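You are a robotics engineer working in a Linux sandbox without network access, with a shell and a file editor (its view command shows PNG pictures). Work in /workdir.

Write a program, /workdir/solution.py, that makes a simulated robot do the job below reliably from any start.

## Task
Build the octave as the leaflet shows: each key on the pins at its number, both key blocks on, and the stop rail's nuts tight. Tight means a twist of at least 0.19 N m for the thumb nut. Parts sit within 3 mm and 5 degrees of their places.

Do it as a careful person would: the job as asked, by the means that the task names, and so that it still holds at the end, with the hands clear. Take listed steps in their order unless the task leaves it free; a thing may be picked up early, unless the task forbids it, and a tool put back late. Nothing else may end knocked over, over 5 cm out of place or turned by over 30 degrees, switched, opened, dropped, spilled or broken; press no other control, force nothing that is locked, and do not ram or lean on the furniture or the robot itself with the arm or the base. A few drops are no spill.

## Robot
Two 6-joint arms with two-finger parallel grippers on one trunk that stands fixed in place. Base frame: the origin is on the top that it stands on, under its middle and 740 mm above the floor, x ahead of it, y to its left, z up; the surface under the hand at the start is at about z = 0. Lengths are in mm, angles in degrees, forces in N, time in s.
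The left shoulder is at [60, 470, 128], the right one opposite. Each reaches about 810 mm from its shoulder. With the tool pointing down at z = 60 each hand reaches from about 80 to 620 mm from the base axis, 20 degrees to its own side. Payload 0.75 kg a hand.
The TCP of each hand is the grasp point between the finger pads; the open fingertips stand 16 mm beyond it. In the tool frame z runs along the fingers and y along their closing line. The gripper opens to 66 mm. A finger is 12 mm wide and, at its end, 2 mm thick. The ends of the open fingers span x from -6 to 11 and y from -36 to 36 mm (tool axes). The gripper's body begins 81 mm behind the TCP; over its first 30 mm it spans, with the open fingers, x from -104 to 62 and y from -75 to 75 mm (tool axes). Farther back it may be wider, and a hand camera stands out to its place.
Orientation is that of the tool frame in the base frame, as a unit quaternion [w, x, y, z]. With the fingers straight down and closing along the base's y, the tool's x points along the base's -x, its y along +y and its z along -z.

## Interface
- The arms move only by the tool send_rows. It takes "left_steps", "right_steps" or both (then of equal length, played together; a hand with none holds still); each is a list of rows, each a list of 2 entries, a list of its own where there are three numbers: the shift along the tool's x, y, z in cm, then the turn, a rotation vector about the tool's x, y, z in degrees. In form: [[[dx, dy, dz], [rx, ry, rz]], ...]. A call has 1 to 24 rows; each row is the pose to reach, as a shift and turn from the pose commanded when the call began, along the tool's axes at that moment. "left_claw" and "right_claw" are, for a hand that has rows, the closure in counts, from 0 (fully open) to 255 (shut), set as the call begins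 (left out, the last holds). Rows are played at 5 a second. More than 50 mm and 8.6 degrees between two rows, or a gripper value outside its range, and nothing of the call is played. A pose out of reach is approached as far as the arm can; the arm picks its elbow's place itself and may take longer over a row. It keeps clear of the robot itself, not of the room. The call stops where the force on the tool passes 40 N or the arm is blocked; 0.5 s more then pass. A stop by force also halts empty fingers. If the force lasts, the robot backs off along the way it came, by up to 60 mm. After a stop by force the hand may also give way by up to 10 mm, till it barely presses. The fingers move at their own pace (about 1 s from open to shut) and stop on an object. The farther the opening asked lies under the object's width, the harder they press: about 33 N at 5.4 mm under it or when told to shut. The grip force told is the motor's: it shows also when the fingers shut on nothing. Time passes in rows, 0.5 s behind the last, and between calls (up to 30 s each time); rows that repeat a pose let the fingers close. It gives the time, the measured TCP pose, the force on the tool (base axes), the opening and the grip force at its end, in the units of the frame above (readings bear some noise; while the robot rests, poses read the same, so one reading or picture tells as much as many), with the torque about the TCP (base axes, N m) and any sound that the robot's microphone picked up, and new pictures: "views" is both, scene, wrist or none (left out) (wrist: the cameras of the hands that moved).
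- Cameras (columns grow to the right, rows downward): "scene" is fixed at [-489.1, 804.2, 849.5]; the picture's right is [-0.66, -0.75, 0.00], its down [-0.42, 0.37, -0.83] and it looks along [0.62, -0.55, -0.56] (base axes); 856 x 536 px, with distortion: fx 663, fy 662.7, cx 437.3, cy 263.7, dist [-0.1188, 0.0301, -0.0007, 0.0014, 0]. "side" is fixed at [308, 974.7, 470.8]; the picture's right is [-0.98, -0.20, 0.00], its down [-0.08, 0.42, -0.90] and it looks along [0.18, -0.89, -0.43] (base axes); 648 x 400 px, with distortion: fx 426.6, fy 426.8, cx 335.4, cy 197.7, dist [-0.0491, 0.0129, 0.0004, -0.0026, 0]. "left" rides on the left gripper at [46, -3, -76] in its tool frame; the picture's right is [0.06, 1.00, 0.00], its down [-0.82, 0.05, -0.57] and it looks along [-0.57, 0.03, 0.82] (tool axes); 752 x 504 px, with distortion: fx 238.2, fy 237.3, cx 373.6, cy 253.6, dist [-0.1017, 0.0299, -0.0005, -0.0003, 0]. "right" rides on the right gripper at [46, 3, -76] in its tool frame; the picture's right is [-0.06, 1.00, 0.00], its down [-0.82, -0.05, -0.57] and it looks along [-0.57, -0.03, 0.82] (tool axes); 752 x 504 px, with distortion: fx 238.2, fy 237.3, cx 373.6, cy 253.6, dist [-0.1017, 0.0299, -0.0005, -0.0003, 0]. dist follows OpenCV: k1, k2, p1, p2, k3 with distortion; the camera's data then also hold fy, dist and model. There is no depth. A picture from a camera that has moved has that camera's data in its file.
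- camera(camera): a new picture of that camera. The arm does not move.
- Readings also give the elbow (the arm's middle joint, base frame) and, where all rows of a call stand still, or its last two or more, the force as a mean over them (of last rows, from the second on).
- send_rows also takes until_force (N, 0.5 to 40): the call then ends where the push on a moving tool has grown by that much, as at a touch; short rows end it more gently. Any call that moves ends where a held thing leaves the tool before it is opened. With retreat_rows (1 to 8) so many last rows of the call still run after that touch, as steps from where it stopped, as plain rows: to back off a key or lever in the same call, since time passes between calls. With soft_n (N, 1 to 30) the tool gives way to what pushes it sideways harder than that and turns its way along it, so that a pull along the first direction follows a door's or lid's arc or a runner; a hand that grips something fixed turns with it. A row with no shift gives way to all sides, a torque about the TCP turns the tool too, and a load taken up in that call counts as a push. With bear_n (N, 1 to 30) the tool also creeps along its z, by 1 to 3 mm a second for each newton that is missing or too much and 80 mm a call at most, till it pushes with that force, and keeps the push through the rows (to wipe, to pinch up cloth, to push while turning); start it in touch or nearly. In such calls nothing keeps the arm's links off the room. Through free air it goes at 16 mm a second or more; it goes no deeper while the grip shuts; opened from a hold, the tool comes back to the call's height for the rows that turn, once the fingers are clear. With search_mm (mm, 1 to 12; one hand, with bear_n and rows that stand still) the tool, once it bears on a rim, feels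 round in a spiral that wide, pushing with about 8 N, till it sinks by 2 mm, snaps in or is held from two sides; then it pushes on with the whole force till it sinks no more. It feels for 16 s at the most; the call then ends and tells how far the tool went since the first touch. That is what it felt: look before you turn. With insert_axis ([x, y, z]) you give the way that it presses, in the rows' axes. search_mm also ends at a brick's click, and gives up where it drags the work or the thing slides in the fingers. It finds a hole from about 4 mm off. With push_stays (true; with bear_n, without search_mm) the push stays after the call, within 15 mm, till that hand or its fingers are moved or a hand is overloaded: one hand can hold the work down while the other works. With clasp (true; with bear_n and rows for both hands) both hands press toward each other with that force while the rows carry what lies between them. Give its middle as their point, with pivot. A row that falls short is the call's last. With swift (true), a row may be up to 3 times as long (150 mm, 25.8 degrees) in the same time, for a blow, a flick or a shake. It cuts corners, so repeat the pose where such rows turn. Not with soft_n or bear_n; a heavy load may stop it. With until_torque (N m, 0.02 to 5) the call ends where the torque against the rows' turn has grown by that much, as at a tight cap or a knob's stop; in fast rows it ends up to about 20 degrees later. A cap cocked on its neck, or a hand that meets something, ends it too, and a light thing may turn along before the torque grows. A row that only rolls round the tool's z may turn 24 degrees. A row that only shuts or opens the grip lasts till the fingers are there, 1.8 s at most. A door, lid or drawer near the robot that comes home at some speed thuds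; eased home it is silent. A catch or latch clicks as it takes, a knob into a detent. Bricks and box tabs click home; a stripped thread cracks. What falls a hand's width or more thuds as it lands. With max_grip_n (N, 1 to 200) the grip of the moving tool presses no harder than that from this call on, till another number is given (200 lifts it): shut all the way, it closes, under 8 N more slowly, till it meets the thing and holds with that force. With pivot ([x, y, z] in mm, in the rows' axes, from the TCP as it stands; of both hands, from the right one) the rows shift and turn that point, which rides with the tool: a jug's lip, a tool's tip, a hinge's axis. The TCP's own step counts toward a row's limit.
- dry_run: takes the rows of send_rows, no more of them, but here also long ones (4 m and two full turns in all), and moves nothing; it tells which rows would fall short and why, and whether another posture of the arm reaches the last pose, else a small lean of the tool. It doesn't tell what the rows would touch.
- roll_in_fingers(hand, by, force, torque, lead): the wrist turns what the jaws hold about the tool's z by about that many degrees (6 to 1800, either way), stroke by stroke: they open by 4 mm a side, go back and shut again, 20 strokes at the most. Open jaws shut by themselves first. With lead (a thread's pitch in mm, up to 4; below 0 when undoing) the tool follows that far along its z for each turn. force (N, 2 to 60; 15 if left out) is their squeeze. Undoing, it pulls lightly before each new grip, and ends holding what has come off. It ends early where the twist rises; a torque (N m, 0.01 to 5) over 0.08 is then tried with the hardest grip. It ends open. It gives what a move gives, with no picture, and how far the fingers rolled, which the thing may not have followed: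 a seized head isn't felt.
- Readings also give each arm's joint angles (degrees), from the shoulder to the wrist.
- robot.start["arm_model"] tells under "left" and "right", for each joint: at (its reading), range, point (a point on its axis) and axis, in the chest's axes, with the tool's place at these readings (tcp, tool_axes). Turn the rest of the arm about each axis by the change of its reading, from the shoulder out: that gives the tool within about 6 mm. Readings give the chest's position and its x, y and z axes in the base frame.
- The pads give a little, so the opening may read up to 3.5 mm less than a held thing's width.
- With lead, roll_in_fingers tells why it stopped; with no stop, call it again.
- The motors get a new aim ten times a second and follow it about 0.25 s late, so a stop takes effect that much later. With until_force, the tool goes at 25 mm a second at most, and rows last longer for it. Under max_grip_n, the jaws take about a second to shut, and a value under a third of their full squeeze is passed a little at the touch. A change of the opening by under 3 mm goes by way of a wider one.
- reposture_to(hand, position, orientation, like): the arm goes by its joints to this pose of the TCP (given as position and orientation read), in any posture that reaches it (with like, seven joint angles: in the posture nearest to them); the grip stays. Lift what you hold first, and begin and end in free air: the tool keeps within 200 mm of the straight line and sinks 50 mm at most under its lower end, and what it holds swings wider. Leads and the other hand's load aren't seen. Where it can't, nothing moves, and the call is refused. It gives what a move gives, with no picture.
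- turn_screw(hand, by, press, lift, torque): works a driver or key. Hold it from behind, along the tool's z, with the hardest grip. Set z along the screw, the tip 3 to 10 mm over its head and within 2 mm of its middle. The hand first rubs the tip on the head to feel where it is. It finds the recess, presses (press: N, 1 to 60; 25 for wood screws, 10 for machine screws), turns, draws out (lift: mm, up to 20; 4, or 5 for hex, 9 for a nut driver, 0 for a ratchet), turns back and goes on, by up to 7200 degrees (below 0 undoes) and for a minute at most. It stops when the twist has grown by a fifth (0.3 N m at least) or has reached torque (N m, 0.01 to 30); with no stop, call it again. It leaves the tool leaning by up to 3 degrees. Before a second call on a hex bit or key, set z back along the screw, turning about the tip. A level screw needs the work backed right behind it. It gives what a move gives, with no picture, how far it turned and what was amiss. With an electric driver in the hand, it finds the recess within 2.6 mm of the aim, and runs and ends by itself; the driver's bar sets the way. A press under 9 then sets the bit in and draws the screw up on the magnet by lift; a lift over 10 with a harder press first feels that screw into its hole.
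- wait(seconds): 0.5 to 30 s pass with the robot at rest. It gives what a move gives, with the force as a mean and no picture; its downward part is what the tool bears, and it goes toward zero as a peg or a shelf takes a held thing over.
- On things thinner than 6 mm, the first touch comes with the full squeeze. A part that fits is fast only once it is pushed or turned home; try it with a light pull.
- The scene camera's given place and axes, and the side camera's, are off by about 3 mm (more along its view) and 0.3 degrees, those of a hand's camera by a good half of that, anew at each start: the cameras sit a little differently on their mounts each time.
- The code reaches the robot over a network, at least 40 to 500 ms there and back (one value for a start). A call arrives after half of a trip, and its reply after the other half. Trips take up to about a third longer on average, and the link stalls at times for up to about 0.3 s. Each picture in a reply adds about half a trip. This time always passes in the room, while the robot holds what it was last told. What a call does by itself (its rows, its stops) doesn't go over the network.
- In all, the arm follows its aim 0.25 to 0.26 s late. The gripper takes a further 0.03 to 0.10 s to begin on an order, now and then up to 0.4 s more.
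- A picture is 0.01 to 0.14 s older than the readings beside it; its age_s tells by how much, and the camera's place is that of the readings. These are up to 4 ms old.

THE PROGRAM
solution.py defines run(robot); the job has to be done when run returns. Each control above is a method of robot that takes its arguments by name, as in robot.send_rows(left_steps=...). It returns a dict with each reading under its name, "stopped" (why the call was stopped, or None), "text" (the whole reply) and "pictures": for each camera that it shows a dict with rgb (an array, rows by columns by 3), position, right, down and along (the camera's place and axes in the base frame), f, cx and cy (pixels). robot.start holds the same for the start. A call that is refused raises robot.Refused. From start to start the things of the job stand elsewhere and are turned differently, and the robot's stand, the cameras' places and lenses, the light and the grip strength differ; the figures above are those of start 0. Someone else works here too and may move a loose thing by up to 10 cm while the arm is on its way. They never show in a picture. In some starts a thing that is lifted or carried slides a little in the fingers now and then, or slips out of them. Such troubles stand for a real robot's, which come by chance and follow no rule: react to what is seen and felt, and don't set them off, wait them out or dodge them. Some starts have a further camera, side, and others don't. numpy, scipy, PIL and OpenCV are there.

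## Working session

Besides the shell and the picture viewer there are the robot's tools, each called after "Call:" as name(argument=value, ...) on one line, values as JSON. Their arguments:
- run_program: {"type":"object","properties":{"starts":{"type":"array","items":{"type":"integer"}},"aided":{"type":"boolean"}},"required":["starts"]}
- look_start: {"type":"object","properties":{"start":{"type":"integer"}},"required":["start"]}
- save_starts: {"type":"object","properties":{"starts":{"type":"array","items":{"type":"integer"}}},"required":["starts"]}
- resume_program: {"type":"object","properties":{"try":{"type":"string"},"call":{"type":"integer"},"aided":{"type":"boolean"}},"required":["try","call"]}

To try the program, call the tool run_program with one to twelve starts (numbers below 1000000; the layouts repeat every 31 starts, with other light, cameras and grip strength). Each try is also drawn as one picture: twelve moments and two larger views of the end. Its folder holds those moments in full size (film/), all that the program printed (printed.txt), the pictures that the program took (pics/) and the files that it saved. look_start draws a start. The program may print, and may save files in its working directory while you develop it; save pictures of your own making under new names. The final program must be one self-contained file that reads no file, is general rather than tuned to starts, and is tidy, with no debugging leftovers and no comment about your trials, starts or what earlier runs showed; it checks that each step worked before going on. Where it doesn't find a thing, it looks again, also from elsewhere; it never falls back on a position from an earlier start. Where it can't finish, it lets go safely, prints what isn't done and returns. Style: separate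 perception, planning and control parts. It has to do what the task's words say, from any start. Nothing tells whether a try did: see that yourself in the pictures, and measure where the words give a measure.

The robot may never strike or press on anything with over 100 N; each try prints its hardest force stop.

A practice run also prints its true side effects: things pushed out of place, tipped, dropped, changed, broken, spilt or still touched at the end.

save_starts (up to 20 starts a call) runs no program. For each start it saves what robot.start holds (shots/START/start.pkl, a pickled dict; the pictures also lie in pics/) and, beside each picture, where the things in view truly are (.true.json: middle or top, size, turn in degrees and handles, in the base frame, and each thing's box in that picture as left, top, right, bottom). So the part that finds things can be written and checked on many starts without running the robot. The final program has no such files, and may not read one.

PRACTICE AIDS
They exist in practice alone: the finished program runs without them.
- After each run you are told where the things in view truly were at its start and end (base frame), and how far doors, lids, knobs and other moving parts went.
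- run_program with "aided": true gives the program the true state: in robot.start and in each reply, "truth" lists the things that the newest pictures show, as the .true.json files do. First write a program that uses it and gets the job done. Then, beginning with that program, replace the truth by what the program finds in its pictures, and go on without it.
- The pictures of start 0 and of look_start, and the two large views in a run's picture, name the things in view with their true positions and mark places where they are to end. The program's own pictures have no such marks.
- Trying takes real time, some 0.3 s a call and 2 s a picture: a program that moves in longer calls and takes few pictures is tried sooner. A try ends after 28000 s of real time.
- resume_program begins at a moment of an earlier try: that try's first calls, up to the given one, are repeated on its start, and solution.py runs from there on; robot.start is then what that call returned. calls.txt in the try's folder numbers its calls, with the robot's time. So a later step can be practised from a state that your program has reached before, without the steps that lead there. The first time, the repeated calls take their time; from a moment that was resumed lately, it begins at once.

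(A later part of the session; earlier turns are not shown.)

```bash
cd /workdir; cat src/30_vision.py src/40_calibrate.py src/42_keys.py
```

```text
# ----------------------------------------------------------------------------
# Perception: fitting shapes to pictures
# ----------------------------------------------------------------------------


class Picture:
    """A picture with its lens, the camera's pose in the base frame and what blocks its view."""

    def __init__(self, data, camera, blockers=()):
        self.rgb = np.asarray(data["rgb"], np.float32)
        self.focal = np.array([data["f"], data.get("fy", data["f"])], float)
        self.centre = np.array([data["cx"], data["cy"]], float)
        self.distortion = np.array(data.get("dist", np.zeros(5)), float)
        self.camera = camera
        self.blockers = list(blockers)
        self._responses = {}

    def behind(self, solids):
        """The same picture with these solids blocking the view too."""
        other = copy(self)
        other.blockers, other._responses = self.blockers + list(solids), {}
        return other

    @property
    def eye(self):
        return self.camera[:3, 3]

    def _through_lens(self, x, y):
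        k1, k2, p1, p2, k3 = self.distortion
        square = x * x + y * y
        gain = 1 + square * (k1 + square * (k2 + square * k3))
        return np.stack([x * gain + 2 * p1 * x * y + p2 * (square + 2 * x * x),
                         y * gain + p1 * (square + 2 * y * y) + 2 * p2 * x * y], -1)

    def pixels(self, points):
        """Where points of the base frame appear; those behind the lens land far outside."""
        seen = (points - self.eye) @ self.camera[:3, :3]
        depth = np.maximum(seen[..., 2], 1.0)
        x, y = np.clip(seen[..., 0] / depth, -3, 3), np.clip(seen[..., 1] / depth, -3, 3)
        return self._through_lens(x, np.where(seen[..., 2] < 5, 3.0, y)) * self.focal + self.centre

    def on_plane(self, pixels, height):
        """The points at this height that the pixels show; NaN above the horizon."""
        target = (np.asarray(pixels, float) - self.centre) / self.focal
        ideal = target.copy()
        for _ in range(25):
            ideal += 0.8 * (target - self._through_lens(ideal[..., 0], ideal[..., 1]))
        rays = np.concatenate([ideal, np.ones_like(ideal[..., :1])], -1) @ self.camera[:3, :3].T
        fall = np.where(rays[..., 2:] < -0.05, rays[..., 2:], np.nan)
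        return self.eye + rays * (height - self.eye[2]) / fall

    def inside(self, pixels, margin=4):
        height, width = self.rgb.shape[:2]
        return ((pixels > margin) & (pixels < (width - 1 - margin, height - 1 - margin))).all(-1)

    def shows(self, points, blockers=()):
        seen = self.inside(self.pixels(points))
        for solid in [*self.blockers, *blockers]:
            seen[seen] = ~solid.hides(points[seen], self.eye, 1.0)
        return seen

    def sample(self, pixels):
        pixels = pixels.astype(np.float32)
        return cv2.remap(self.rgb, pixels[..., 0], pixels[..., 1], cv2.INTER_CUBIC,
                         borderMode=cv2.BORDER_REPLICATE)

    def colours(self, points):
        return self.sample(self.pixels(np.asarray(points, float))[None])[0]

    def edge_responses(self, tolerance):
        """For 12 directions, how clearly the picture darkens that way near each pixel (0 to 1)."""
        if tolerance not in self._responses:
            light = cv2.GaussianBlur(np.log(self.rgb @ np.float32([0.6, 0.4, 0]) + 20), (0, 0), 0.7)
            right, down = (cv2.Sobel(light, cv2.CV_32F, *order) / -8 for order in ((1, 0), (0, 1)))
            slope = np.hypot(right, down) + 1e-6
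            strength = np.clip(slope / 0.08, 0, 1)
            near = cv2.getStructuringElement(cv2.MORPH_ELLIPSE, (2 * tolerance + 1,) * 2)
            layers = []
            for angle in np.arange(12) * np.pi / 6:
                agreement = np.clip(((right * np.cos(angle) + down * np.sin(angle)) / slope - 0.8) / 0.15, 0, 1)
                layer = (strength * agreement).astype(np.float32)
                layers.append(0.75 * cv2.dilate(layer, near) + 0.25 * cv2.dilate(layer, np.ones((3, 3))))
            self._responses[tolerance] = np.array(layers)
        return self._responses[tolerance]


class Matches:
    """The edges that a picture shows near the visible samples of a placed shape."""

    def __init__(self, shape, placement, picture, reach, blockers=(), own_body=True):
        self.picture = picture
        eye = apply(inv(placement), picture.eye)
        sight = unit(eye - shape.point)
        across = unit(np.cross(shape.along, sight))
        points = shape.point + shape.radius[:, None] * across
        facing, side_facing = (shape.face * sight).sum(1), (shape.side * sight).sum(1)
        usable = (shape.radius != 0) | ((facing > 0.1) & ((shape.outline == 0) | (side_facing < 0)))
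        usable[usable] = picture.shows(apply(placement, points[usable]), blockers)
        for solid in shape.solids if own_body else ():
            usable[usable] = ~solid.hides(points[usable], eye, -0.3)
        self.index = np.flatnonzero(usable)
        self.points = points[usable]
        self.weight = shape.weight[usable]
        start = picture.pixels(apply(placement, self.points))
        tangent = unit(picture.pixels(apply(placement, self.points + 0.2 * shape.along[usable])) - start)
        outward = (shape.side + np.sign(shape.radius)[:, None] * across)[usable]
        beyond = picture.pixels(apply(placement, self.points + 0.2 * outward)) - start
        self.normal = tangent[:, ::-1] * (1, -1)
        self.normal *= np.where((self.normal * beyond).sum(1) < 0, -1, 1)[:, None]
        self.found, self.contrast = start, np.zeros(len(start))
        if len(start):
            self._find_edges(start, tangent, shape.tone[usable], reach)

    def _find_edges(self, start, tangent, tone, reach):
        step = 0.25 if reach < 5 else 0.5
        offsets = np.arange(-reach - 1.5, reach + 1.51, step)
        line = start[:, None] + offsets[None, :, None] * self.normal[:, None]
        profile = sum(self.picture.sample(line + k * tangent[:, None]) for k in (-1, 0, 1)) / 3
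        span = round(2 / step)
        drop = (profile[:, :-span] - profile[:, span:]) / 2
        offsets = offsets[span // 2:-span // 2]
        strength = np.where(tone.any(1)[:, None], (drop * tone[:, None]).sum(2), norm(drop, axis=2))
        inner = strength[:, 1:-1]
        peaks = inner * (inner >= strength[:, :-2]) * (inner > strength[:, 2:])
        merit = np.sqrt(np.maximum(peaks, 0)) * np.exp(-0.5 * (offsets[1:-1] / reach) ** 2)
        rows, best = np.arange(len(start)), merit.argmax(1) + 1
        before, peak, after = (strength[rows, best + k] for k in (-1, 0, 1))
        fraction = np.clip(0.5 * (before - after) / np.minimum(before - 2 * peak + after, -1e-6), -1, 1)
        self.found = start + (offsets[best] + step * fraction)[:, None] * self.normal
        self.contrast = np.where(merit.max(1) > 0, peak, 0.0)

    def trust(self):
        return self.weight * np.clip((self.contrast - 3.0) / 12.0, 0, 1)

    def errors(self, placement):
        """The distances in pixels from the placed samples to their edges."""
        return ((self.picture.pixels(apply(placement, self.points)) - self.found) * self.normal).sum(1)

    def hits(self, placement, limit=1.0):
        return (np.abs(self.errors(placement)) < limit) & (self.contrast > 4.0)


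class Fit:
    """A fitted pose, how many samples were in view and which share of them lies on edges."""

    def __init__(self, placement, matches, information):
        self.pose = placement
        self.matches = matches
        self.information = information
        self.seen = sum(len(m.index) for m in matches)
        on_edges = sum((m.weight * m.hits(placement)).sum() for m in matches)
        self.share = on_edges / (sum(m.weight.sum() for m in matches) + 1e-9)

    def good(self, seen=40, share=0.6):
        return self.seen >= seen and self.share >= share


STANDING = (10, 10, 0.4, 0.15, 0.15, 5)
LYING = (10, 10, 2, 0.3, 0.3, 5)
FREE = (30, 30, 30, 10, 10, 10)


def fit_shape(shape, pictures, guess, spread, reaches=(6, 4, 2.5, 1.5), blockers=(), expected=None,
              pivot=(0, 0, 0), own_body=True):
    """Move the shape from the guess till its edges lie on those of the pictures.

    spread tells how far, in mm and degrees along its own axes at the pivot, the shape may lie
    from the expected pose, which is the guess unless given.
    """
    to_pivot = shift(*pivot)
    expected = (guess if expected is None else expected) @ to_pivot
    twist = to_twist(inv(expected) @ guess @ to_pivot)
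    stiffness = 1 / np.array(spread, float) ** 2

    def posed(twist):
        return expected @ from_twist(twist) @ inv(to_pivot)

    for reach in reaches:
        matches = [Matches(shape, posed(twist), picture, reach, blockers, own_body) for picture in pictures]
        trust = np.concatenate([m.trust() for m in matches])
        for scale in (reach / 2, reach / 3, reach / 4):
            errors = [np.concatenate([m.errors(posed(twist + step)) for m in matches])
                      for step in np.r_[np.zeros((1, 6)), 0.01 * np.eye(6)]]
            slopes = (np.array(errors[1:]) - errors[0]).T / 0.01
            weights = trust / (1 + (errors[0] / scale) ** 2) ** 2 / 0.6 ** 2
            information = slopes.T @ (slopes * weights[:, None])
            twist = twist - np.linalg.solve(information + np.diag(stiffness),
                                            slopes.T @ (weights * errors[0]) + stiffness * twist)
    return Fit(posed(twist), matches, information)


def best_fit(shape, pictures, guesses, spread, **options):
    return max((fit_shape(shape, pictures, guess, spread, **options) for guess in guesses),
               key=lambda fit: round(fit.share * 50) * min(fit.seen, 25))


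def rate_places(shape, picture, places, tolerance, samples=90):
    """For rows of x, y and yaw on the table: how well the shape's top edges match (0 to 1),
    and which share of them is in the picture."""
    chosen = np.flatnonzero((shape.face[:, 2] > 0.9) & (np.abs(shape.tone @ LIGHTER) > 0.9))
    chosen = chosen[np.linspace(0, len(chosen) - 1, min(samples, len(chosen))).astype(int)]
    local = shape.point[chosen]
    turned = (shape.side[chosen] * np.sign(shape.tone[chosen] @ LIGHTER)[:, None])[:, :2] @ (1, 1j)
    responses, clear = picture.edge_responses(tolerance), clear_view(picture)
    rating, coverage = [], []
    for chunk in np.array_split(places, len(places) // 2000 + 1):
        heading = np.exp(1j * np.radians(chunk[:, 2:]))
        spots = chunk[:, :2] @ np.array([[1], [1j]]) + heading * (local[:, :2] @ (1, 1j))
        start, ahead = (picture.pixels(np.stack([p.real, p.imag, np.broadcast_to(local[:, 2], p.shape)], -1))
                        for p in (spots, spots + 1j * heading * turned))
        direction = np.angle((ahead - start) @ (1, 1j)) + np.pi / 2
        layer = np.round(direction / (np.pi / 6)).astype(int) % 12
        column, row = np.moveaxis(np.clip(np.round(start), 0, np.array(clear.shape[::-1]) - 1).astype(int), -1, 0)
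        weight = shape.weight[chosen] * picture.inside(start) * clear[row, column]
        rating.append((responses[layer, row, column] * weight).sum(1) / (weight.sum(1) + 1e-9))
        coverage.append(weight.sum(1) / shape.weight[chosen].sum())
    return np.concatenate(rating), np.concatenate(coverage)


def clear_view(picture):
    """A mask of the pixels that the picture's own blockers leave free."""
    if "clear" not in picture._responses:
        height, width = picture.rgb.shape[:2]
        grid = np.stack(np.meshgrid(np.arange(0, width, 4), np.arange(0, height, 4)), -1).reshape(-1, 2)
        points = np.nan_to_num(picture.on_plane(grid, 0.0), nan=1e6)
        free = (points[:, 0] < 1e5)
        for solid in picture.blockers:
            free &= ~solid.hides(points, picture.eye, 2.5)
        small = free.reshape(-1, len(range(0, width, 4))).astype(np.uint8)
        picture._responses["clear"] = cv2.resize(small, (width, height), interpolation=cv2.INTER_NEAREST) > 0
    return picture._responses["clear"]


def grid_around(x, y, yaws, radius, step):
    offsets = np.arange(-radius, radius + 0.1, step)
    return np.stack(np.meshgrid(x + offsets, y + offsets, yaws), -1).reshape(-1, 3)


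def best_places(shape, pictures, places, tolerance, count, apart=12.0):
    """The best rated of the places, no two of them alike."""
    rated = np.array([rate_places(shape, picture, places, tolerance) for picture in pictures])
    coverage = rated[:, 1].sum(0)
    merit = ((rated[:, 0] * rated[:, 1]).sum(0) + 0.3 * 0.25) / (coverage + 0.25)
    chosen = []
    while len(chosen) < count and merit.max() > 0:
        place = places[merit.argmax()]
        chosen.append(flat(*place))
        distance = norm(places[:, :2] - place[:2], axis=1) + 2 * np.abs(wrapped(places[:, 2] - place[2]))
        merit[distance < apart] = 0
    return chosen


# ----------------------------------------------------------------------------
# Perception: the frame, and the arms' errors as seen against it
# ----------------------------------------------------------------------------


def search_frame(shape, picture, near, radius, yaws, spread):
    """The best fit of the frame within the radius round a place."""
    places = best_places(shape, [picture], grid_around(near[0], near[1], yaws, radius, 6.0), 4, 6)
    fits = [fit_shape(shape, [picture], place, spread, (10, 7, 5, 3, 2, 1.5)) for place in places]
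    return max(fits, key=lambda fit: fit.share * min(fit.seen, 150))


def fit_fingers(picture):
    """The camera's pose on the tool as the fingers show it, as a fit of the tool's pose."""
    bare = Picture(picture.source[0], picture.camera)
    return fit_shape(finger_shape(picture.source[2]), [bare], picture.tool, (3, 3, 3, 0.5, 0.5, 0.5),
                     (9, 6, 4, 2, 1.5), pivot=(46, 0, -76), own_body=False)


class Sighting:
    """The frame as one picture of one hand showed it."""

    def __init__(self, arm, picture, fit):
        self.arm = arm
        self.joints = picture.source[1]
        self.frame_in_camera = inv(picture.camera) @ fit.pose
        fingers = fit_fingers(picture)
        self.mount = inv(fingers.pose) @ picture.camera if fingers.good(40, 0.6) else None


def calibrate(arms, sightings, frame):
    """Set the arms' joint offsets and camera mounts so that all sightings agree on one level frame.
    Returns its pose and each sighting's misfit in mm."""
    def unpack(values):
        own = {arm: values[3 + 12 * i:15 + 12 * i] for i, arm in enumerate(arms)}
        return flat(*values[:3]), {arm: (v[:6], arm.given_mount @ from_twist(v[6:])) for arm, v in own.items()}

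    def misfits(values):
        frame, settings = unpack(values)
        rows = []
        for sighting in sightings:
            offsets, mount = settings[sighting.arm]
            camera = sighting.arm.kinematics.forward(sighting.joints + offsets) @ mount
            rows.append(to_twist(inv(camera) @ frame @ inv(sighting.frame_in_camera)))
        return np.array(rows) / (0.4, 0.4, 0.4, 0.1, 0.1, 0.1)

    def residuals(values):
        settings = unpack(values)[1]
        rows = [misfits(values).ravel(), values[3:] / np.tile([1.5, 1, 1, 4, 2, 4, 2, 2, 2, 0.3, 0.3, 0.3], len(arms))]
        for sighting in sightings:
            if sighting.mount is not None:
                tip = (inv(sighting.mount) - inv(settings[sighting.arm][1])) @ (2.5, 0, 16, 1)
                rows.append(tip[:3] / (0.3, 0.6, 1.0))
        return np.concatenate(rows)

    first = np.r_[frame[:2, 3], yaw_of(frame), np.zeros(12 * len(arms))]
    rough = least_squares(residuals, first).x
    values = least_squares(residuals, rough, loss="cauchy", f_scale=2.0).x
    frame, settings = unpack(values)
    for arm, (offsets, mount) in settings.items():
        arm.offsets, arm.mount = offsets, mount
    return frame, 0.4 * np.sqrt((misfits(values) ** 2).mean(1))


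# ----------------------------------------------------------------------------
# Perception: the keys
# ----------------------------------------------------------------------------


def top_view(picture, placement, x_range, y_range, z, step):
    """The picture laid onto a level plane of a part: colours, where they are valid, and the points."""
    xs, ys = np.arange(*x_range, step), np.arange(*y_range, step)
    points = apply(placement, np.stack(np.meshgrid(xs, ys, [z], indexing="ij"), -1)[:, :, 0])
    pixels = picture.pixels(points)
    clear = clear_view(picture)
    column, row = np.moveaxis(np.clip(np.round(pixels), 0, np.array(clear.shape[::-1]) - 1).astype(int), -1, 0)
    return picture.sample(pixels), picture.inside(pixels) & clear[row, column], points


def near_view(picture, z, step, radius):
    """The top view of what lies round the camera's foot."""
    x, y = picture.eye[:2]
    return top_view(picture, np.eye(4), (x - radius, x + radius), (y - radius, y + radius), z, step)


def mortise_spots(picture):
    """Dark red spots on light wood at the height of a lying key's mortise."""
    colours, valid, points = near_view(picture, BUTTON_TOP, 1.0, 1.3 * picture.eye[2])
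    green = np.log(cv2.GaussianBlur(colours[..., 1], (0, 0), 1.0).clip(0) + 15)
    around = cv2.morphologyEx(green, cv2.MORPH_CLOSE, cv2.getStructuringElement(cv2.MORPH_ELLIPSE, (11, 11)))
    smooth = cv2.GaussianBlur(colours, (0, 0), 1.5)
    depth = cv2.GaussianBlur((around - green) * (smooth[..., 0] > 1.15 * smooth[..., 1]), (0, 0), 2.0)
    peaks = valid & (depth > 0.25) & (depth >= cv2.dilate(depth, np.ones((11, 11))))
    return points[peaks][np.argsort(-depth[peaks])[:40]]


def strip_colour(picture, key, x0, x1, z):
    """The typical colour along a stretch of a key's middle line, or None if it is out of sight."""
    points = apply(key, np.linspace((x0, 0, z), (x1, 0, z), 15))
    points = points[picture.shows(points)]
    return np.median(picture.colours(points), axis=0) if len(points) >= 3 else None


def kind_of_key(picture, key):
    """The numbers that a key lying like this may have, by its ivory or ebony; none if it is no key."""
    stick, cover = strip_colour(picture, key, 36, 120, STICK_TOP), strip_colour(picture, key, -115, -35, 30)
    if stick is None or cover is None or stick[0] < 1.04 * stick[2] or stick[0] < 0.95 * stick[1]:
        return ()
    warmth = np.log((stick[0] + 10) / (stick[2] + 10) * (cover[2] + 10) / (cover[0] + 10))
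    if cover[0] < 0.55 * stick[0]:
        return SHARPS
    return NATURALS if warmth > 0.05 and cover[2] > stick[2] else ()


def find_keys(picture, ignore):
    """The keys that lie upright in the picture, as their poses and the numbers that they may have."""
    yaws = np.arange(0, 360, 2.0)
    found = []
    for spot in mortise_spots(picture):
        if ignore(spot):
            continue
        fits = []
        for number in (NATURALS[1], SHARPS[0]):
            back = balance_pin_x(number) * np.c_[np.cos(np.radians(yaws)), np.sin(np.radians(yaws))]
            places = np.c_[spot[:2] - back, yaws]
            rating, coverage = rate_places(KEY_SHAPES[number], picture, places, 3)
            merit = (rating * coverage + 0.1) / (coverage + 0.3)
            turned = np.where(np.abs(wrapped(yaws - yaws[merit.argmax()])) > 170, merit, 0)
            for i in (merit.argmax(), turned.argmax()):
                kind = kind_of_key(picture, flat(*places[i])) if merit[i] > 0.55 else ()
                if number in kind:
                    fits += [(fit_shape(KEY_SHAPES[n], [picture], flat(*places[i]), LYING), kind) for n in kind]
        fit, kind = max(fits, key=lambda pair: pair[0].share, default=(None, ()))
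        if kind and fit.good(90, 0.86):
            found.append((fit, kind))
    return found


# Pen strokes of the printed digits, in mm from a digit's middle.
DIGIT_STROKES = {
    "0": [(0, 5.7, -2.4, 4.6, -3.3, 0, -2.4, -4.6, 0, -5.7, 2.4, -4.6, 3.3, 0, 2.4, 4.6, 0, 5.7)],
    "1": [(-3, 3.8, 0.4, 5.7, 0.4, -5.6), (-3.2, -5.7, 3.9, -5.7)],
    "2": [(-3.3, 3.4, -2, 5.3, 0, 5.8, 2.2, 5.2, 3.1, 3, 2, 0.7, -2, -2.8, -3.4, -5.6, 3.7, -5.6)],
    "3": [(-3.2, 3.6, -2, 5.4, 0.3, 5.8, 2.8, 4.6, 3, 2.3, 1.5, 0.5, -0.8, 0.2),
          (1.5, 0.2, 3.4, -2, 3, -4.6, 0.5, -5.8, -2.2, -5.4, -3.5, -3.5)],
    "4": [(2, -5.8, 2, 5.7, 1.3, 5.7, -3.9, -2.8, 4.1, -2.8)],
    "5": [(3.1, 5.6, -2.6, 5.6, -3, 0, 0, 1.3, 2.5, 0.5, 3.5, -2, 2.6, -5, 0, -5.8, -2.2, -5.3, -3.3, -3.8)],
    "6": [(3, 4.3, 1.7, 5.6, -0.5, 5.7, -2.7, 3.8, -3.3, 0, -2.8, -4, -1, -5.7, 1.5, -5.6, 3.2, -3.6,
           3.2, -0.8, 1.5, 1.1, -1, 1, -3, -0.8)],
    "7": [(-3.6, 5.6, 3.4, 5.6, 0.4, 0.3, -0.9, -5.8)],
    "8": [(0, 0.3, -2.8, 1.6, -2.9, 4.4, 0, 5.8, 2.9, 4.4, 2.8, 1.6, 0, 0.3,
           -3.1, -1.2, -3.2, -4.4, 0, -5.9, 3.2, -4.4, 3.1, -1.2, 0, 0.3)],
    "9": [(-3, -4.3, -1.7, -5.6, 0.5, -5.7, 2.7, -3.8, 3.3, 0, 2.8, 4, 1, 5.7, -1.5, 5.6, -3.2, 3.6,
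           -3.2, 0.8, -1.5, -1.1, 1, -1, 3, 0.8)],
}
LABEL_X, LABEL_STEP = 59.2, 0.25


def label_pattern(number, blur):
    """A key's printed number, dark on light, 17 mm high and 10.5 mm wide."""
    text = str(number)
    scale = 1.0 if len(text) == 1 else 0.52
    ink = np.zeros((68 * 4, 42 * 4), np.uint8)
    for i, digit in enumerate(text):
        for stroke in DIGIT_STROKES[digit]:
            points = (np.reshape(stroke, (-1, 2)) + (10.7 * (i - (len(text) - 1) / 2), 0)) * (scale, -scale)
            pixels = points * 4 / LABEL_STEP + np.array(ink.shape[::-1]) / 2
            cv2.polylines(ink, [np.round(pixels).astype(np.int32)], False, 255, round(8.8 * scale / LABEL_STEP))
    small = cv2.resize(ink, (42, 68), interpolation=cv2.INTER_AREA).astype(np.float32)
    return -cv2.GaussianBlur(small, (0, 0), blur / LABEL_STEP)


LABELS = {number: [label_pattern(number, blur) for blur in (0.4, 0.7, 1.0)] for number in KEYS}


def read_label(picture, key):
    """How well the number on a key matches each of the twelve (-1 to 1), and how much the view is worth."""
    colours, valid, _ = top_view(picture, key, (LABEL_X - 9.9, LABEL_X + 10), (-5.85, 5.9), STICK_TOP, LABEL_STEP)
    sight = picture.eye - apply(key, (LABEL_X, 0, STICK_TOP))
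    if not valid.all():
        return np.zeros(len(KEYS)), 0.0
    patch = np.ascontiguousarray((colours @ np.float32([0.5, 0.4, 0.1]))[::-1, ::-1])
    matches = [max(cv2.matchTemplate(patch, pattern, cv2.TM_CCOEFF_NORMED).max() for pattern in LABELS[number])
               for number in KEYS]
    return np.array(matches), (250 / norm(sight)) ** 4 * (unit(sight) @ key[:3, 2]) ** 3
```

```bash
cd /workdir; cat src/44_others.py src/46_scene.py
```

```text
# ----------------------------------------------------------------------------
# Perception: the blocks, the rail, the nuts and the walls, all told from the green mat
# ----------------------------------------------------------------------------


def redness(colours):
    return np.log((colours[..., 0].clip(0) + 12) / (colours[..., 1].clip(0) + 12))


def against_mat(colours, valid):
    """How much redder, bluer and darker than the mat each point of a view is."""
    red, green, blue = np.moveaxis(np.log(colours.clip(0) + 12), -1, 0)
    layers = red - green, blue - green, -green
    mat = valid & (layers[0] < np.percentile(layers[0][valid], 15) + 0.08)
    return [layer - np.median(layer[mat]) for layer in layers]


def block_colour(red, blue, dark):
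    """Black, or the grey of a sheen on black."""
    grey = np.minimum(np.minimum(1.5 - np.abs(red - 0.28) / 0.12, blue / 0.06), (dark + 0.8) / 0.4)
    return np.clip(np.maximum(dark / 0.7, grey), 0, 1)


def rail_colour(red, blue, dark):
    return np.clip(red / 0.7, 0, 1) * np.clip(1.0 + 0.5 * dark, 0.5, 1)


def brass_colour(red, blue, dark):
    return np.clip(red / 0.3, 0, 1)


def bar_places(picture, z, length, width, colour, ignore, count):
    """Rough poses of level rectangles of that size and colour, the clearest first."""
    step = 2.0
    colours, valid, points = near_view(picture, z, step, 1.4 * picture.eye[2])
    if valid.sum() < 500:
        return []
    layers = np.dstack([colour(*against_mat(colours, valid)) * valid, valid]).astype(np.float32)
    size, long, wide = layers.shape[0], round(length / step), round(width / step)
    peaks = []
    for yaw in np.arange(0, 180, 600 / length) if length > width else [0]:
        spin = cv2.getRotationMatrix2D((size / 2, size / 2), -yaw, 1)
        turned = cv2.warpAffine(layers, spin, (size, size))

        def mean(rows, columns, offset=(0, 0), unseen=0.3):
            total = np.roll(cv2.blur(turned, (columns, rows)), offset, (0, 1))
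            return (total[..., 0] + 0.2 * unseen) / (total[..., 1] + 0.2)
        sides = [mean(long, 4, (0, k * (wide // 2 + 4))) for k in (1, -1)]
        ends = [mean(4, wide, (k * (long // 2 + 4), 0)) for k in (1, -1)]
        merit = mean(long - 2, wide - 2, unseen=0.0) - 0.3 * sum(sides) - 0.15 * sum(ends)
        tops = np.argwhere((merit > 0.15) & (merit >= cv2.dilate(merit, np.ones((9, 9)))))
        for (row, column), (c, r) in zip(tops, np.c_[tops[:, ::-1], np.ones(len(tops))] @ cv2.invertAffineTransform(spin).T):
            peaks.append((merit[row, column], *(points[0, 0, :2] + step * np.array([r, c])), yaw))
    chosen = []
    for _, x, y, yaw in sorted(peaks, reverse=True):
        if len(chosen) < count and all(norm(p[:2, 3] - (x, y)) > 25 for p in chosen) and not ignore((x, y, z - 3)):
            chosen.append(flat(x, y, yaw))
    return chosen


def either_way(shape, pictures, guesses, blockers=()):
    """The fits of the shape as guessed and turned end for end, the better one first."""
    fits = [[], []]
    for guess in guesses:
        for found, way in zip(fits, (np.eye(4), TURNED)):
            found += [fit_shape(shape, pictures, guess @ way @ shift(x), STANDING, (8, 5, 3, 2, 1.5), blockers) for x in (-7, 0, 7)]
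        best = sorted((max(found, key=long_share) for found in fits), key=long_share, reverse=True)
        if long_share(best[0]) > 0.8:
            break
    return best


def long_share(fit):
    return (fit.share + end_share(fit)) / 2


def end_share(fit):
    """The share of the samples near a long part's ends that lie on edges."""
    hits = np.concatenate([m.hits(fit.pose)[np.abs(m.points[:, 0]) > 55] for m in fit.matches])
    return hits.sum() / (len(hits) + 3)


def block_silhouette(picture, guess):
    """The pose near the guess at which a block covers the dark patch there best, and how well (up to 1)."""
    clear = clear_view(picture)
    dark = block_colour(*against_mat(cv2.blur(picture.rgb, (3, 3)), clear))
    inside = np.array([(x, y, z) for x in range(-66, 67, 12) for y in (-15, 0, 15) for z in (4, 36 + min(8, x + 66))])
    ring = [(x, y) for x in range(-72, 73, 12) for y in (-26, 26)] + [(x, y) for x in (-80, 80) for y in range(-18, 19, 4)]
    outside = np.array([(x, y, z) for x, y in ring for z in (0, BLOCK_HEIGHT)], float)
    eye, solid = apply(inv(guess), picture.eye), BLOCK.solids[0]
    outside = outside[~solid.hides(2 * outside - eye, eye, 3.0)]
    poses = np.array([guess @ flat(x, y, yaw) for x in range(-40, 41, 4) for y in range(-27, 28, 3) for yaw in range(-12, 13, 4)])

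    def darkness(points, unseen):
        pixels = picture.pixels(points @ poses[:, :3, :3].transpose(0, 2, 1) + poses[:, None, :3, 3])
        column, row = np.moveaxis(np.clip(np.round(pixels), 0, np.array(clear.shape[::-1]) - 1).astype(int), -1, 0)
        return np.where(picture.inside(pixels) & clear[row, column], dark[row, column], unseen).mean(1)
    merit = darkness(inside, 0.6) - 0.6 * darkness(outside, 0.4)
    return poses[merit.argmax()], merit.max()


def find_blocks(picture, ignore):
    """Fits to what may be key blocks."""
    fits = []
    for place in bar_places(picture, BLOCK_HEIGHT, 140, 40, block_colour, ignore, 3):
        place, merit = block_silhouette(picture, place)
        if merit > 0.55 and all(norm(place[:2, 3] - fit.pose[:2, 3]) > 30 for fit in fits):
            fit = either_way(BLOCK, [picture], [place @ shift(y=y) for y in (0, -7, 7)])[0]
            fits += [fit] if fit.seen >= 70 and (merit > 0.78 or long_share(fit) > 0.71) else []
    return fits


def find_rails(picture, ignore):
    fits = [either_way(RAIL, [picture], [place])[0]
            for place in bar_places(picture, RAIL_HEIGHT, 240, 14, rail_colour, ignore, 2)]
    return [fit for fit in fits if fit.good(110, 0.85)]


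def find_nuts(picture, ignore):
    fits = [fit_shape(NUT, [picture], place, LYING, (4, 2.5, 1.5))
            for place in bar_places(picture, NUT_HEIGHT, 22, 22, brass_colour, ignore, 5)]
    return [fit for fit in fits if fit.good(55, 0.85)]


def mat_edge(picture, start, direction):
    """How far the mat reaches from a point in a direction, or None if its edge is not in view."""
    heading = np.degrees(np.arctan2(direction[1], direction[0]))
    colours, valid, _ = top_view(picture, flat(*start, heading), (0, 260), (-120, 120), 0.0, 2.0)
    if valid[:30].sum() < 300:
        return None
    red = redness(colours)
    green = red < np.median(red[:30][valid[:30]]) + 0.17
    seen = valid.sum(1)
    beyond = (seen >= 15) & ((green & valid).sum(1) < 0.15 * seen)
    lasting = np.flatnonzero(np.convolve(beyond, np.ones(10), "valid") == 10)
    return 2.0 * lasting[0] if len(lasting) else None


class Walls:
    """The walls at the right and the back, taken to be near till the mat's edges have been seen."""

    def __init__(self):
        self.right, self.back = -590.0, 740.0
        self._right_edges, self._back_edges = [], []

    def measure(self, picture):
        if picture.eye[1] < -400:
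            self._right_edges += filter(None, [mat_edge(picture, (450, -480), (0, -1))])
        self._back_edges += filter(None, [mat_edge(picture, (640, np.sign(picture.eye[1]) * 450), (1, 0))])
        if self._right_edges:
            self.right = min(-580.0, -475 - np.median(self._right_edges))
        if self._back_edges:
            self.back = max(730.0, 635 + np.median(self._back_edges))

    def solids(self):
        return [Solid(box_corners((-300, -900, 0), (1000, self.right, 900))),
                Solid(box_corners((self.back, -900, 0), (1000, 900, 900)))]


# ----------------------------------------------------------------------------
# Perception: what is known of the scene
# ----------------------------------------------------------------------------

NEARBY = (4, 4, 2, 0.4, 0.4, 1.5)
IN_HAND = (3, 0.7, 2, 1.2, 5, 0.8)
NUT_IN_HAND = (2, 0.7, 2, 0.2, 0.5, 0.1)


class Load:
    """A part in a hand, with its pose in the tool's axes."""

    def __init__(self, arm, part, in_hand):
        self.arm, self.part, self.in_hand = arm, part, in_hand
        self.share = 0.95

    def tool_for(self, placement):
        return placement @ inv(self.in_hand)


class Scene:
    """The frame, the parts and the walls, kept up to date from pictures."""

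    def __init__(self, shoulders, walls):
        self.parts = parts_in_order()
        self.frame = None
        self.assembly = FRAME
        self.walls = walls
        self.robot = [Solid(prism_corners(20, 0, 55, 0, 900))]
        for x, y, _ in shoulders:
            self.robot += [Solid(prism_corners(x, y, radius, 0, top)) for radius, top in ((112, 20), (74, 82), (52, 175))]

    def loose(self):
        return [part for part in self.parts if part.seat is None]

    def missing(self):
        return [part for part in self.loose() if part.pose is None]

    def set_seat(self, part, seat):
        """Note that the part sits on the frame or, with None, that it does not."""
        part.seat, part.pose = seat, None
        self.assembly = self.assembled()

    def assembled(self, but=None):
        """The frame with the parts that are on it, as one shape."""
        shape = Shape()
        shape.include(FRAME, np.eye(4))
        for part in self.parts:
            if part.seat is not None and part is not but:
                shape.include(part.shape, part.seat, 0.5 if part.number else 0.1)
        return shape

    def things(self, but=None):
        """The solids of the frame with all that is on it, and of the loose parts."""
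        lying = [solid for part in self.loose() if part is not but and part.pose is not None
                 for solid in part.shape.body(part.pose)]
        return self.assembly.body(self.frame) + lying

    def obstacles(self, but=None):
        return self.things(but) + placed(PINS, self.frame) + self.robot

    def surroundings(self):
        """The walls, and the room behind the frame that the leaflet stands in."""
        leaflet = [(x + 0.25 * z, y, z) for x in (182, 400) for y in (-270, 270) for z in (0, 320)]
        return [Solid(leaflet).placed(flat(*self.frame[:2, 3], 0)), *self.walls.solids()]

    def find_frame(self, picture, blockers=()):
        """Update the frame's pose; returns whether the picture shows it."""
        fit = fit_shape(self.assembly, [picture], self.frame, NEARBY, blockers=blockers, expected=levelled(self.frame))
        if not fit.good(60, 0.62):
            yaws = yaw_of(self.frame) + np.arange(-24, 25, 3.0)
            fit = search_frame(self.assembly, picture.behind(blockers), self.frame[:2, 3], 114, yaws, NEARBY)
        if fit.good(60, 0.62):
            self.frame = fit.pose
        return fit.good(60, 0.62)

    def track(self, part, picture):
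        """Refine the pose of a loose part; returns whether it is about where it was."""
        spread = STANDING if part.shape is BLOCK else (10, 10, 2, 0.5, 0.5, 5)
        things = self.things(but=part)
        for offsets, enough in (((0,), 0.93), ((0, -5, 5), 0.85), ((0, -5, 5, -11, 11), 0)):
            guesses = [part.pose @ shift(x, y) for x in offsets for y in offsets]
            fit = best_fit(part.shape, [picture], guesses, spread, blockers=things)
            if fit.good(40, enough):
                break
        other = part.number and self.number_of(picture, fit.pose, KEYS) not in (None, part.number)
        found = fit.good(40, 0.7 if part.shape is BLOCK else 0.78) and not other
        if found:
            part.seen_at(fit.pose)
        return found

    def find_seated(self, part, pictures):
        """The pose of a part that was let go on its seat, or None if the pictures do not show it there."""
        self.find_frame(pictures[-1])
        others = self.assembled(but=part).body(self.frame)
        guesses = [self.frame @ shift(z=height) @ part.seat for height in (0, 3, 6, 10)]
        spread = (0.6, 0.6, 4, 0.1, 0.1, 0.1) if part.shape is NUT else (1, 1, 4, 1, 2, 1)
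        fit = best_fit(part.shape, pictures, guesses, spread, blockers=others)
        return fit.pose if fit.good(25, 0.55) else None

    def in_place(self, part, placement):
        if placement is None:
            return False
        error = to_twist(inv(self.frame @ part.seat) @ placement)
        corners = np.concatenate([solid.corners for solid in part.shape.solids])
        return norm(error[:3]) < 2.8 and norm(apply(from_twist(error), corners) - corners, axis=1).max() < 4.5

    def track_load(self, load, picture):
        """Update how the part lies in the hand; returns whether it was seen there."""
        pivot = apply(inv(load.in_hand), (2.5, 0, 16))
        before = picture.tool @ load.in_hand
        spread = NUT_IN_HAND if load.part.shape is NUT else IN_HAND
        fit = fit_shape(load.part.shape, [picture], before, spread, (4, 2.5, 1.5), pivot=pivot)
        for slides, drops, pitches in (((0, -4, 4), (0, -4), (0,)), ((0, -6, 6), (0, -3, -7), (0, -5, 5, -10, 10, -16, 16))):
            if fit.good(25, load.share - 0.06):
                break
            guesses = [before @ shift(*pivot) @ shift(x, 0, z) @ turn("y", pitch) @ shift(*-pivot)
                       for x in slides for z in drops for pitch in (pitches[:1] if load.part.shape is NUT else pitches)]
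            other = best_fit(load.part.shape, [picture], guesses, spread, pivot=pivot)
            fit = other if other.good(25, fit.share + 0.04) else fit
        if fit.good(25, 0.55):
            load.in_hand, load.share = inv(picture.tool) @ fit.pose, fit.share
        return fit.good(25, 0.55)

    def discover(self, picture):
        """Look in the picture for the parts that are missing. Returns what needs a closer look:
        the shapes and poses of blocks, and of keys whose number could not be read."""
        wanted = {part.shape for part in self.missing()}
        hints = []
        for fit, kind in find_keys(picture, self._taken) if wanted - {BLOCK, RAIL, NUT} else ():
            if not self.name_key(picture, fit.pose, kind):
                hints.append((KEY_SHAPES[kind[0]], fit.pose))
        for shape, finder in ((RAIL, find_rails), (NUT, find_nuts), (BLOCK, find_blocks)):
            for fit in finder(picture.behind(self.things() + self.robot), self._taken) if shape in wanted else ():
                if shape is BLOCK:
                    hints.append((shape, fit.pose))
                else:
                    self.assign(shape, fit.pose)
        self.walls.measure(picture)
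        return hints

    def assign(self, shape, placement):
        """Take the thing that lies there for a missing part of that shape, by its side if there are two."""
        side = "left" if placement[1, 3] > self.frame[1, 3] else "right"
        wanted = [part for part in self.missing() if part.shape is shape]
        if wanted and not self._taken(placement[:3, 3]):
            max(wanted, key=lambda part: part.side == side).seen_at(placement)

    def name_key(self, picture, placement, kind):
        """Take the key that lies there for the one whose number it bears; returns whether that was legible."""
        number = self.number_of(picture, placement, kind)
        if number and self.parts[number - 1].seat is None:
            self.parts[number - 1].seen_at(placement)
        return number is not None

    def examine(self, shape, placement, pictures):
        """Settle from closer pictures what a hint is; returns whether they were enough for that."""
        if shape is not BLOCK:
            keys = find_keys(pictures[-1], lambda spot: norm(spot[:2] - placement[:2, 3]) > 40)
            return any([self.name_key(pictures[-1], fit.pose, kind) for fit, kind in keys])
        outline = block_silhouette(pictures[0].behind(self.things()), placement)[0]
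        guesses = [placement, *(outline @ shift(y=y) for y in (0, -7, 7))]
        best, other = either_way(BLOCK, pictures, guesses, self.things())
        sure = best.good(80, 0.7) and end_share(best) > max(0.62, end_share(other) + 0.25 / len(pictures))
        if sure:
            self.assign(BLOCK, best.pose)
        return sure or best.share < 0.45

    @staticmethod
    def number_of(picture, key, kind):
        """The number printed on a key, if the picture shows it beyond doubt."""
        matches, worth = read_label(picture, key)
        second, best = sorted(kind, key=lambda number: matches[number - 1])[-2:]
        clear = worth > 0.25 and matches[best - 1] > max(0.8, matches[second - 1] + 0.025)
        return best if clear else None

    def on_frame(self, point):
        return (np.abs(apply(inv(self.frame), point)[:2]) < (180, 132)).all()

    def _taken(self, spot):
        """Whether something known, or the leaflet, stands at this spot, or it is off the table."""
        point = np.array([spot[0], spot[1], 6.0])
        beyond = point[0] > self.walls.back + 30 or point[1] < self.walls.right - 60
        solids = self.things() + self.robot + self.surroundings()[:1]
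        return beyond or self.on_frame(point) or any(solid.depth(point) > -5 for solid in solids)
```

```bash
cd /workdir; cat src/48_plan.py
```

```text
# ----------------------------------------------------------------------------
# Planning: grips, places to set a part down, and ways through the air
# ----------------------------------------------------------------------------

SAFE_HEIGHT = 100.0
PICK_HOVER = 30.0
LEAST_EASE = 4.0
PICK_CLEARANCE, RELEASE_CLEARANCE = 14.0, 6.0
TABLE = Solid(box_corners((-300, -900, -50), (1000, 900, 0)))


class Plan:
    """One move of a part by one arm, from its source to a seat on the frame or else to a free spot,
    to which it is carried or slid."""

    def __init__(self, cost, arm, source, grip, seat=None, spot=None, slide=False):
        self.cost, self.arm, self.source, self.grip = cost, arm, source, grip
        self.seat, self.spot, self.slide = seat, spot, slide


def hand_solids(tool, opening):
    return finger_shape(round(opening)).body(tool) + placed(HAND_BODY, tool)


def crowding(tool, opening, obstacles):
    """A cost that grows as the fingers or the hand's body come near other things."""
    fingers = gap(finger_shape(round(opening)).body(tool), obstacles, 5.0)
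    body = gap(placed(HAND_BODY, tool), [TABLE, *obstacles], 20.0)
    return 0.1 * (5 - fingers) ** 2 + 0.02 * (20 - body) ** 2


def strain(arm, part, tool, lift):
    """A cost for a pose near the arm's limits or like one from which the part got nowhere;
    infinite if the arm has no room for corrections there."""
    ease = arm.ease(tool, lift)
    if ease <= LEAST_EASE:
        return np.inf
    likeness = sum(np.exp(-norm(to_twist(inv(tool) @ other) / (60, 60, 60, 25, 25, 25)) ** 2) for other in part.dead_ends)
    return 0.04 * max(0.0, 10 - ease) ** 2 + 0.015 * max(0.0, 46 - arm.kinematics.base_gap(tool)) ** 2 + 4 * likeness


def over_seat(part, seat, height):
    """The part's pose in the frame at a height over its seat. Low down, a key's front is
    dipped, so that it is on its front pin too before the fingers let go."""
    if not part.number or height > 20:
        return shift(z=height) @ seat
    dip = np.clip(np.degrees((height - 3.5) / 155), 0, 2.5)
    return shift(z=height) @ seat @ shift(balance_pin_x(part.number)) @ turn("y", -dip) @ shift(-balance_pin_x(part.number))


def release_height(scene, part, seat, grip):
    """How low over its seat the part can be brought before the opened fingers touch its neighbours."""
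    neighbours = scene.assembly.solids + PINS
    fingers = finger_shape(round(part.width + RELEASE_CLEARANCE))
    for height in np.arange(0.0, 20.0):
        if gap(fingers.body(over_seat(part, seat, height) @ grip), neighbours, 1.0) >= 1.0:
            return height
    return 20.0


def stages(scene, part, seat, grip):
    """The heights over its seat at which the part is checked while it is lowered; at the last it is let go."""
    if part.shape is NUT:
        return [THREAD_START - 0.5]
    lowest = release_height(scene, part, seat, grip)
    return [part.entry - 8, lowest] if lowest < part.entry - 10 else [lowest]


def seeking_way(part, seat, top, bottom):
    """Poses in the frame that lead slowly down while swaying about, so that the part finds its pins."""
    sway = np.array([1.5, 1.3, 0.35 if part.shape is not NUT else 0.0])
    heights = np.linspace(top, bottom, 44)
    return [over_seat(part, seat, height) @ flat(*(sway * np.sin(np.array([0.9, 1.27, 0.55]) * step)))
            for step, height in enumerate(heights)]


def pick_options(scene, arm, part, placement, grips):
    """The ways in which the arm can take the part lying so, the plainest grips first:
    the grip's own cost, the whole cost, the part's pose as it is gripped, and the grip."""
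    obstacles = scene.obstacles(but=part) + scene.surroundings()
    for cost, grip in grips:
        for source in (placement @ turned for turned in part.turns):
            extra = strain(arm, part, source @ grip, PICK_HOVER)
            if extra < np.inf:
                yield cost, cost + extra + crowding(source @ grip, part.width + PICK_CLEARANCE, obstacles), source, grip


def cheaper(cost, plan):
    return cost < (plan.cost if plan else np.inf)


def plan_seating(scene, arm, part, placement):
    """The best way for this arm to bring the part lying so to its seat, or None."""
    best = None
    for least, cost, source, grip in pick_options(scene, arm, part, placement, part.grips):
        if not cheaper(least, best):
            break
        for seat in part.seats if cheaper(cost, best) else ():
            total = cost + strain(arm, part, scene.frame @ seat @ grip, part.entry + 10)
            total += seating_cost(scene, part, seat, grip) if cheaper(total, best) else 0.0
            if cheaper(total, best):
                best = Plan(total, arm, source, grip, seat=seat)
    return best


def seating_cost(scene, part, seat, grip):
    if part.shape is NUT:
        return (1 + unit(seat[:2, 3]) @ seat[:2, 0]) / 2
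    highest = 11.0 if part.number else 6.0
    height = release_height(scene, part, seat, grip)
    body = gap(placed(HAND_BODY, seat @ grip), scene.assembly.solids + PINS, 12.0)
    return 0.1 * height + max(0.0, height - highest) + 0.05 * (12 - body) ** 2


def free_spots(scene, part, yaws, near):
    """Poses on the table where the part would lie clear of everything, the nearest first."""
    obstacles = scene.obstacles(but=part) + scene.surroundings()
    spots = [flat(x, y, yaw) for x in range(150, 500, 30) for y in range(-450, 451, 30) for yaw in yaws]
    for spot in sorted(spots, key=lambda spot: norm(spot[:2, 3] - near)):
        if not scene.on_frame(spot[:3, 3]) and gap(part.shape.body(spot), obstacles, 25.0) >= 25.0:
            yield spot


def stopovers(scene, part, taker):
    """Where the part can be laid down for the arm that is to seat it. For a nut, the top of a
    key block may be the only such place that both hands reach."""
    seat = scene.frame @ part.seats[0]
    near = (260, scene.frame[1, 3] + taker.outward * (170 if part.shape is NUT else 260))
    yaws = range(0, 360, 45) if part.shape is NUT else [yaw_of(seat) + yaw for yaw in (0, 180, 90)]
    spots = list(islice(free_spots(scene, part, yaws, near), 80))
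    for block in scene.parts if part.shape is NUT else ():
        if block.shape is BLOCK and block.seat is not None:
            spots += [scene.frame @ block.seat @ flat(10, 0, yaw, BLOCK_HEIGHT) for yaw in yaws]
    return spots


def plan_fetch(scene, arms, part):
    """The best way to bring the part to a spot from which it can be seated, or None."""
    seat = scene.frame @ part.seats[0]
    if part.shape is NUT:
        taker = min(arms, key=lambda arm: norm(arm.kinematics.shoulder - seat[:3, 3]))
    else:
        taker = next(arm for arm in arms if arm.side == part.side)
    options = {}
    for arm in arms:
        for _, cost, source, grip in pick_options(scene, arm, part, part.pose, part.fetch_grips):
            key = (arm, id(grip)) if part.shape is NUT else len(options)
            if key not in options or cost < options[key].cost:
                options[key] = Plan(cost, arm, source, grip)
    obstacles = scene.obstacles(but=part) + scene.surroundings()
    best = None
    for rank, spot in enumerate(stopovers(scene, part, taker)):
        for option in sorted(options.values(), key=lambda option: option.cost):
            cost, tool = option.cost + 0.02 * rank, spot @ option.grip
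            if not cheaper(cost, best):
                break
            cost += strain(option.arm, part, tool, PICK_HOVER)
            cost += crowding(tool, part.width + PICK_CLEARANCE, obstacles) if cheaper(cost, best) else 0.0
            onward = plan_seating(scene, taker, part, spot) if cheaper(cost, best) else None
            if onward and onward.cost < 10:
                best = Plan(cost, option.arm, option.source, option.grip, spot=spot)
    return best


def plan_slide(scene, arms, part):
    """The best way to draw the part by its end over the table to a spot from which it can be seated, or None."""
    obstacles = scene.obstacles(but=part) + scene.surroundings()
    room = min(8.0, gap(part.shape.body(part.pose), obstacles, 8.0) - 0.5)
    options = [Plan(cost, arm, source, grip) for arm in arms
               for _, cost, source, grip in pick_options(scene, arm, part, part.pose, part.slide_grips)]
    best = None
    for step in sorted(product(range(-180, 181, 30), repeat=2), key=norm):
        for option in sorted(options, key=lambda option: option.cost)[:6]:
            cost, spot = option.cost + norm(step) / 60, shift(*step) @ option.source
            way = [shift(*np.multiply(step, share)) @ option.source for share in np.linspace(0.1, 1, 10)]
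            cost += strain(option.arm, part, spot @ option.grip, PICK_HOVER) if cheaper(cost, best) else 0.0
            if cheaper(cost, best) and all(gap(part.shape.body(place), obstacles, room) >= room for place in way):
                cost += max(crowding(place @ option.grip, part.width, obstacles) for place in way)
                onward = plan_seating(scene, option.arm, part, spot)
                if onward and cheaper(cost + onward.cost, best):
                    best = Plan(cost + onward.cost, option.arm, option.source, option.grip, spot=spot, slide=True)
    return best


def plan_move(scene, arms, part):
    """Straight to the seat if that goes well, else by way of a better spot."""
    plans = [plan_seating(scene, arm, part, part.pose) for arm in arms]
    best = min(filter(None, plans), key=lambda plan: plan.cost + 2 * (plan.arm.side != part.side), default=None)
    for planner in (plan_fetch, plan_slide):
        if best is None or best.cost >= 10:
            plan = planner(scene, arms, part)
            best = plan if plan and cheaper(plan.cost + 3, best) else best
    return best


def plan_way(scene, arm, goal, load=None):
    """Poses that lead the hand to the goal: up, across over everything on the table, and down.
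    Wide turns are made where there is room for them."""
    carried = hand_solids(np.eye(4), arm.opening()) + (load.part.shape.body(load.in_hand) if load else [])
    tall = scene.surroundings() + scene.robot

    def raised(tool):
        lowest = min(solid.low[2] for solid in placed(carried, tool))
        return arm.within_reach(shift(z=max(0.0, SAFE_HEIGHT - lowest)) @ tool)

    def in_the_open(tool, turned=0.0, x=310):
        level = turn("z", turned) @ tool
        return raised(pose(level[:3, :3], (x, arm.outward * 290, tool[2, 3])))

    first, last = raised(arm.tool()), raised(goal)
    detours = [[]] + [[in_the_open(tool, 0, x)] for x in (310, 410) for tool in (first, last)]
    detours += [[in_the_open(first, a), in_the_open(last, b)] for a in (0, -35, 35) for b in (0, -35, 35)]
    best, least = None, np.inf
    for detour in detours:
        way = [first, *detour, last, goal]
        route = arm.route(way, 220.0)
        if route is not None:
            squeeze = sum(25 - gap(placed(carried, arm.kinematics.forward(joints)), tall, 25.0) for joints in route)
            if squeeze + len(route) < least:
                best, least = way, squeeze + len(route)
            if squeeze < 1:
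                break
    if best is None:
        raise OutOfReach(f"the {arm.side} hand has no way to {goal[:3, 3].round()}")
    return best


def viewpoints(arm, near=None):
    """Hand poses that show the table on the arm's side; those round a given place come first."""
    outer = 580 if arm.side == "left" else -arm.walls.right - 115
    views = [(430, 170, -90, 0), (430, 320, -90, 0), (430, 460, -90, 0), (570, 440, 0, 0), (280, 460, 0, 10),
             (310, 430, -90, 0), (600, 330, -60, -10), (260, 300, -90, 0), (200, 290, 0, 15), (500, 460, -45, 0),
             (330, 400, -135, 0), (250, 120, -90, 0), (450, 245, -90, 0), (450, 390, -90, 0),
             (500, outer, 0, 5), (300, outer, 0, 10)]
    poses = [hand_pose(x, arm.outward * y, 200, arm.outward * yaw, lean) for x, y, yaw, lean in views]
    return poses if near is None else sorted(poses, key=lambda view: norm(view[:2, 3] - near[:2, 3]))


def close_views(scene, arm, shape, placement):
    """Hand poses that show a key's number from above, or a block's profile from its sides."""
    if shape is BLOCK:
        target, distance = apply(placement, (0, 0, 30)), 105
        attitudes = [(yaw + side, lean) for yaw, lean in ((0, -30), (0, -15), (35, -25), (-35, -25), (0, 0), (60, -20), (-60, -20))
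                     for side in (90, -90)]
    else:
        target, distance = apply(placement, (35, 0, STICK_TOP)), 110
        attitudes = [(yaw, lean) for lean in (0, -20, 20) for yaw in (90, -90, 0, 180)]
    obstacles = scene.obstacles() + scene.surroundings()
    for yaw, lean in attitudes:
        view = hand_pose(*target, yaw_of(placement) + yaw, lean) @ shift(z=-distance)
        near = arm.within_reach(view)
        if norm(near[:3, 3] - view[:3, 3]) < 40 and crowding(near, FULL_OPENING, obstacles) < 0.1 and arm.ease(shift(z=-5) @ near) > LEAST_EASE:
            yield near


def inspection_views(scene, arm, part):
    """Hand poses that show a part on the frame from the front and from the arm's side."""
    middle = scene.frame @ shift(-60, np.clip(part.seat[1, 3], -60, 60))
    return [middle @ hand_pose(-40, 0, 150, 0, -15), middle @ hand_pose(0, arm.outward * 70, 160, arm.outward * -60, -10)]


def calibration_views(arm):
    """Hand poses in the frame's axes that show it from many sides."""
    views = [(-70, 30, 200, 0, 0), (-110, 0, 135, -35, -15), (-20, 70, 135, 30, 5), (-40, 60, 150, -85, 0),
             (-10, 60, 135, -165, 15), (-60, 20, 120, -100, -20)]
    return [hand_pose(x, arm.outward * y, z, arm.outward * yaw, lean) for x, y, z, yaw, lean in views]
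```

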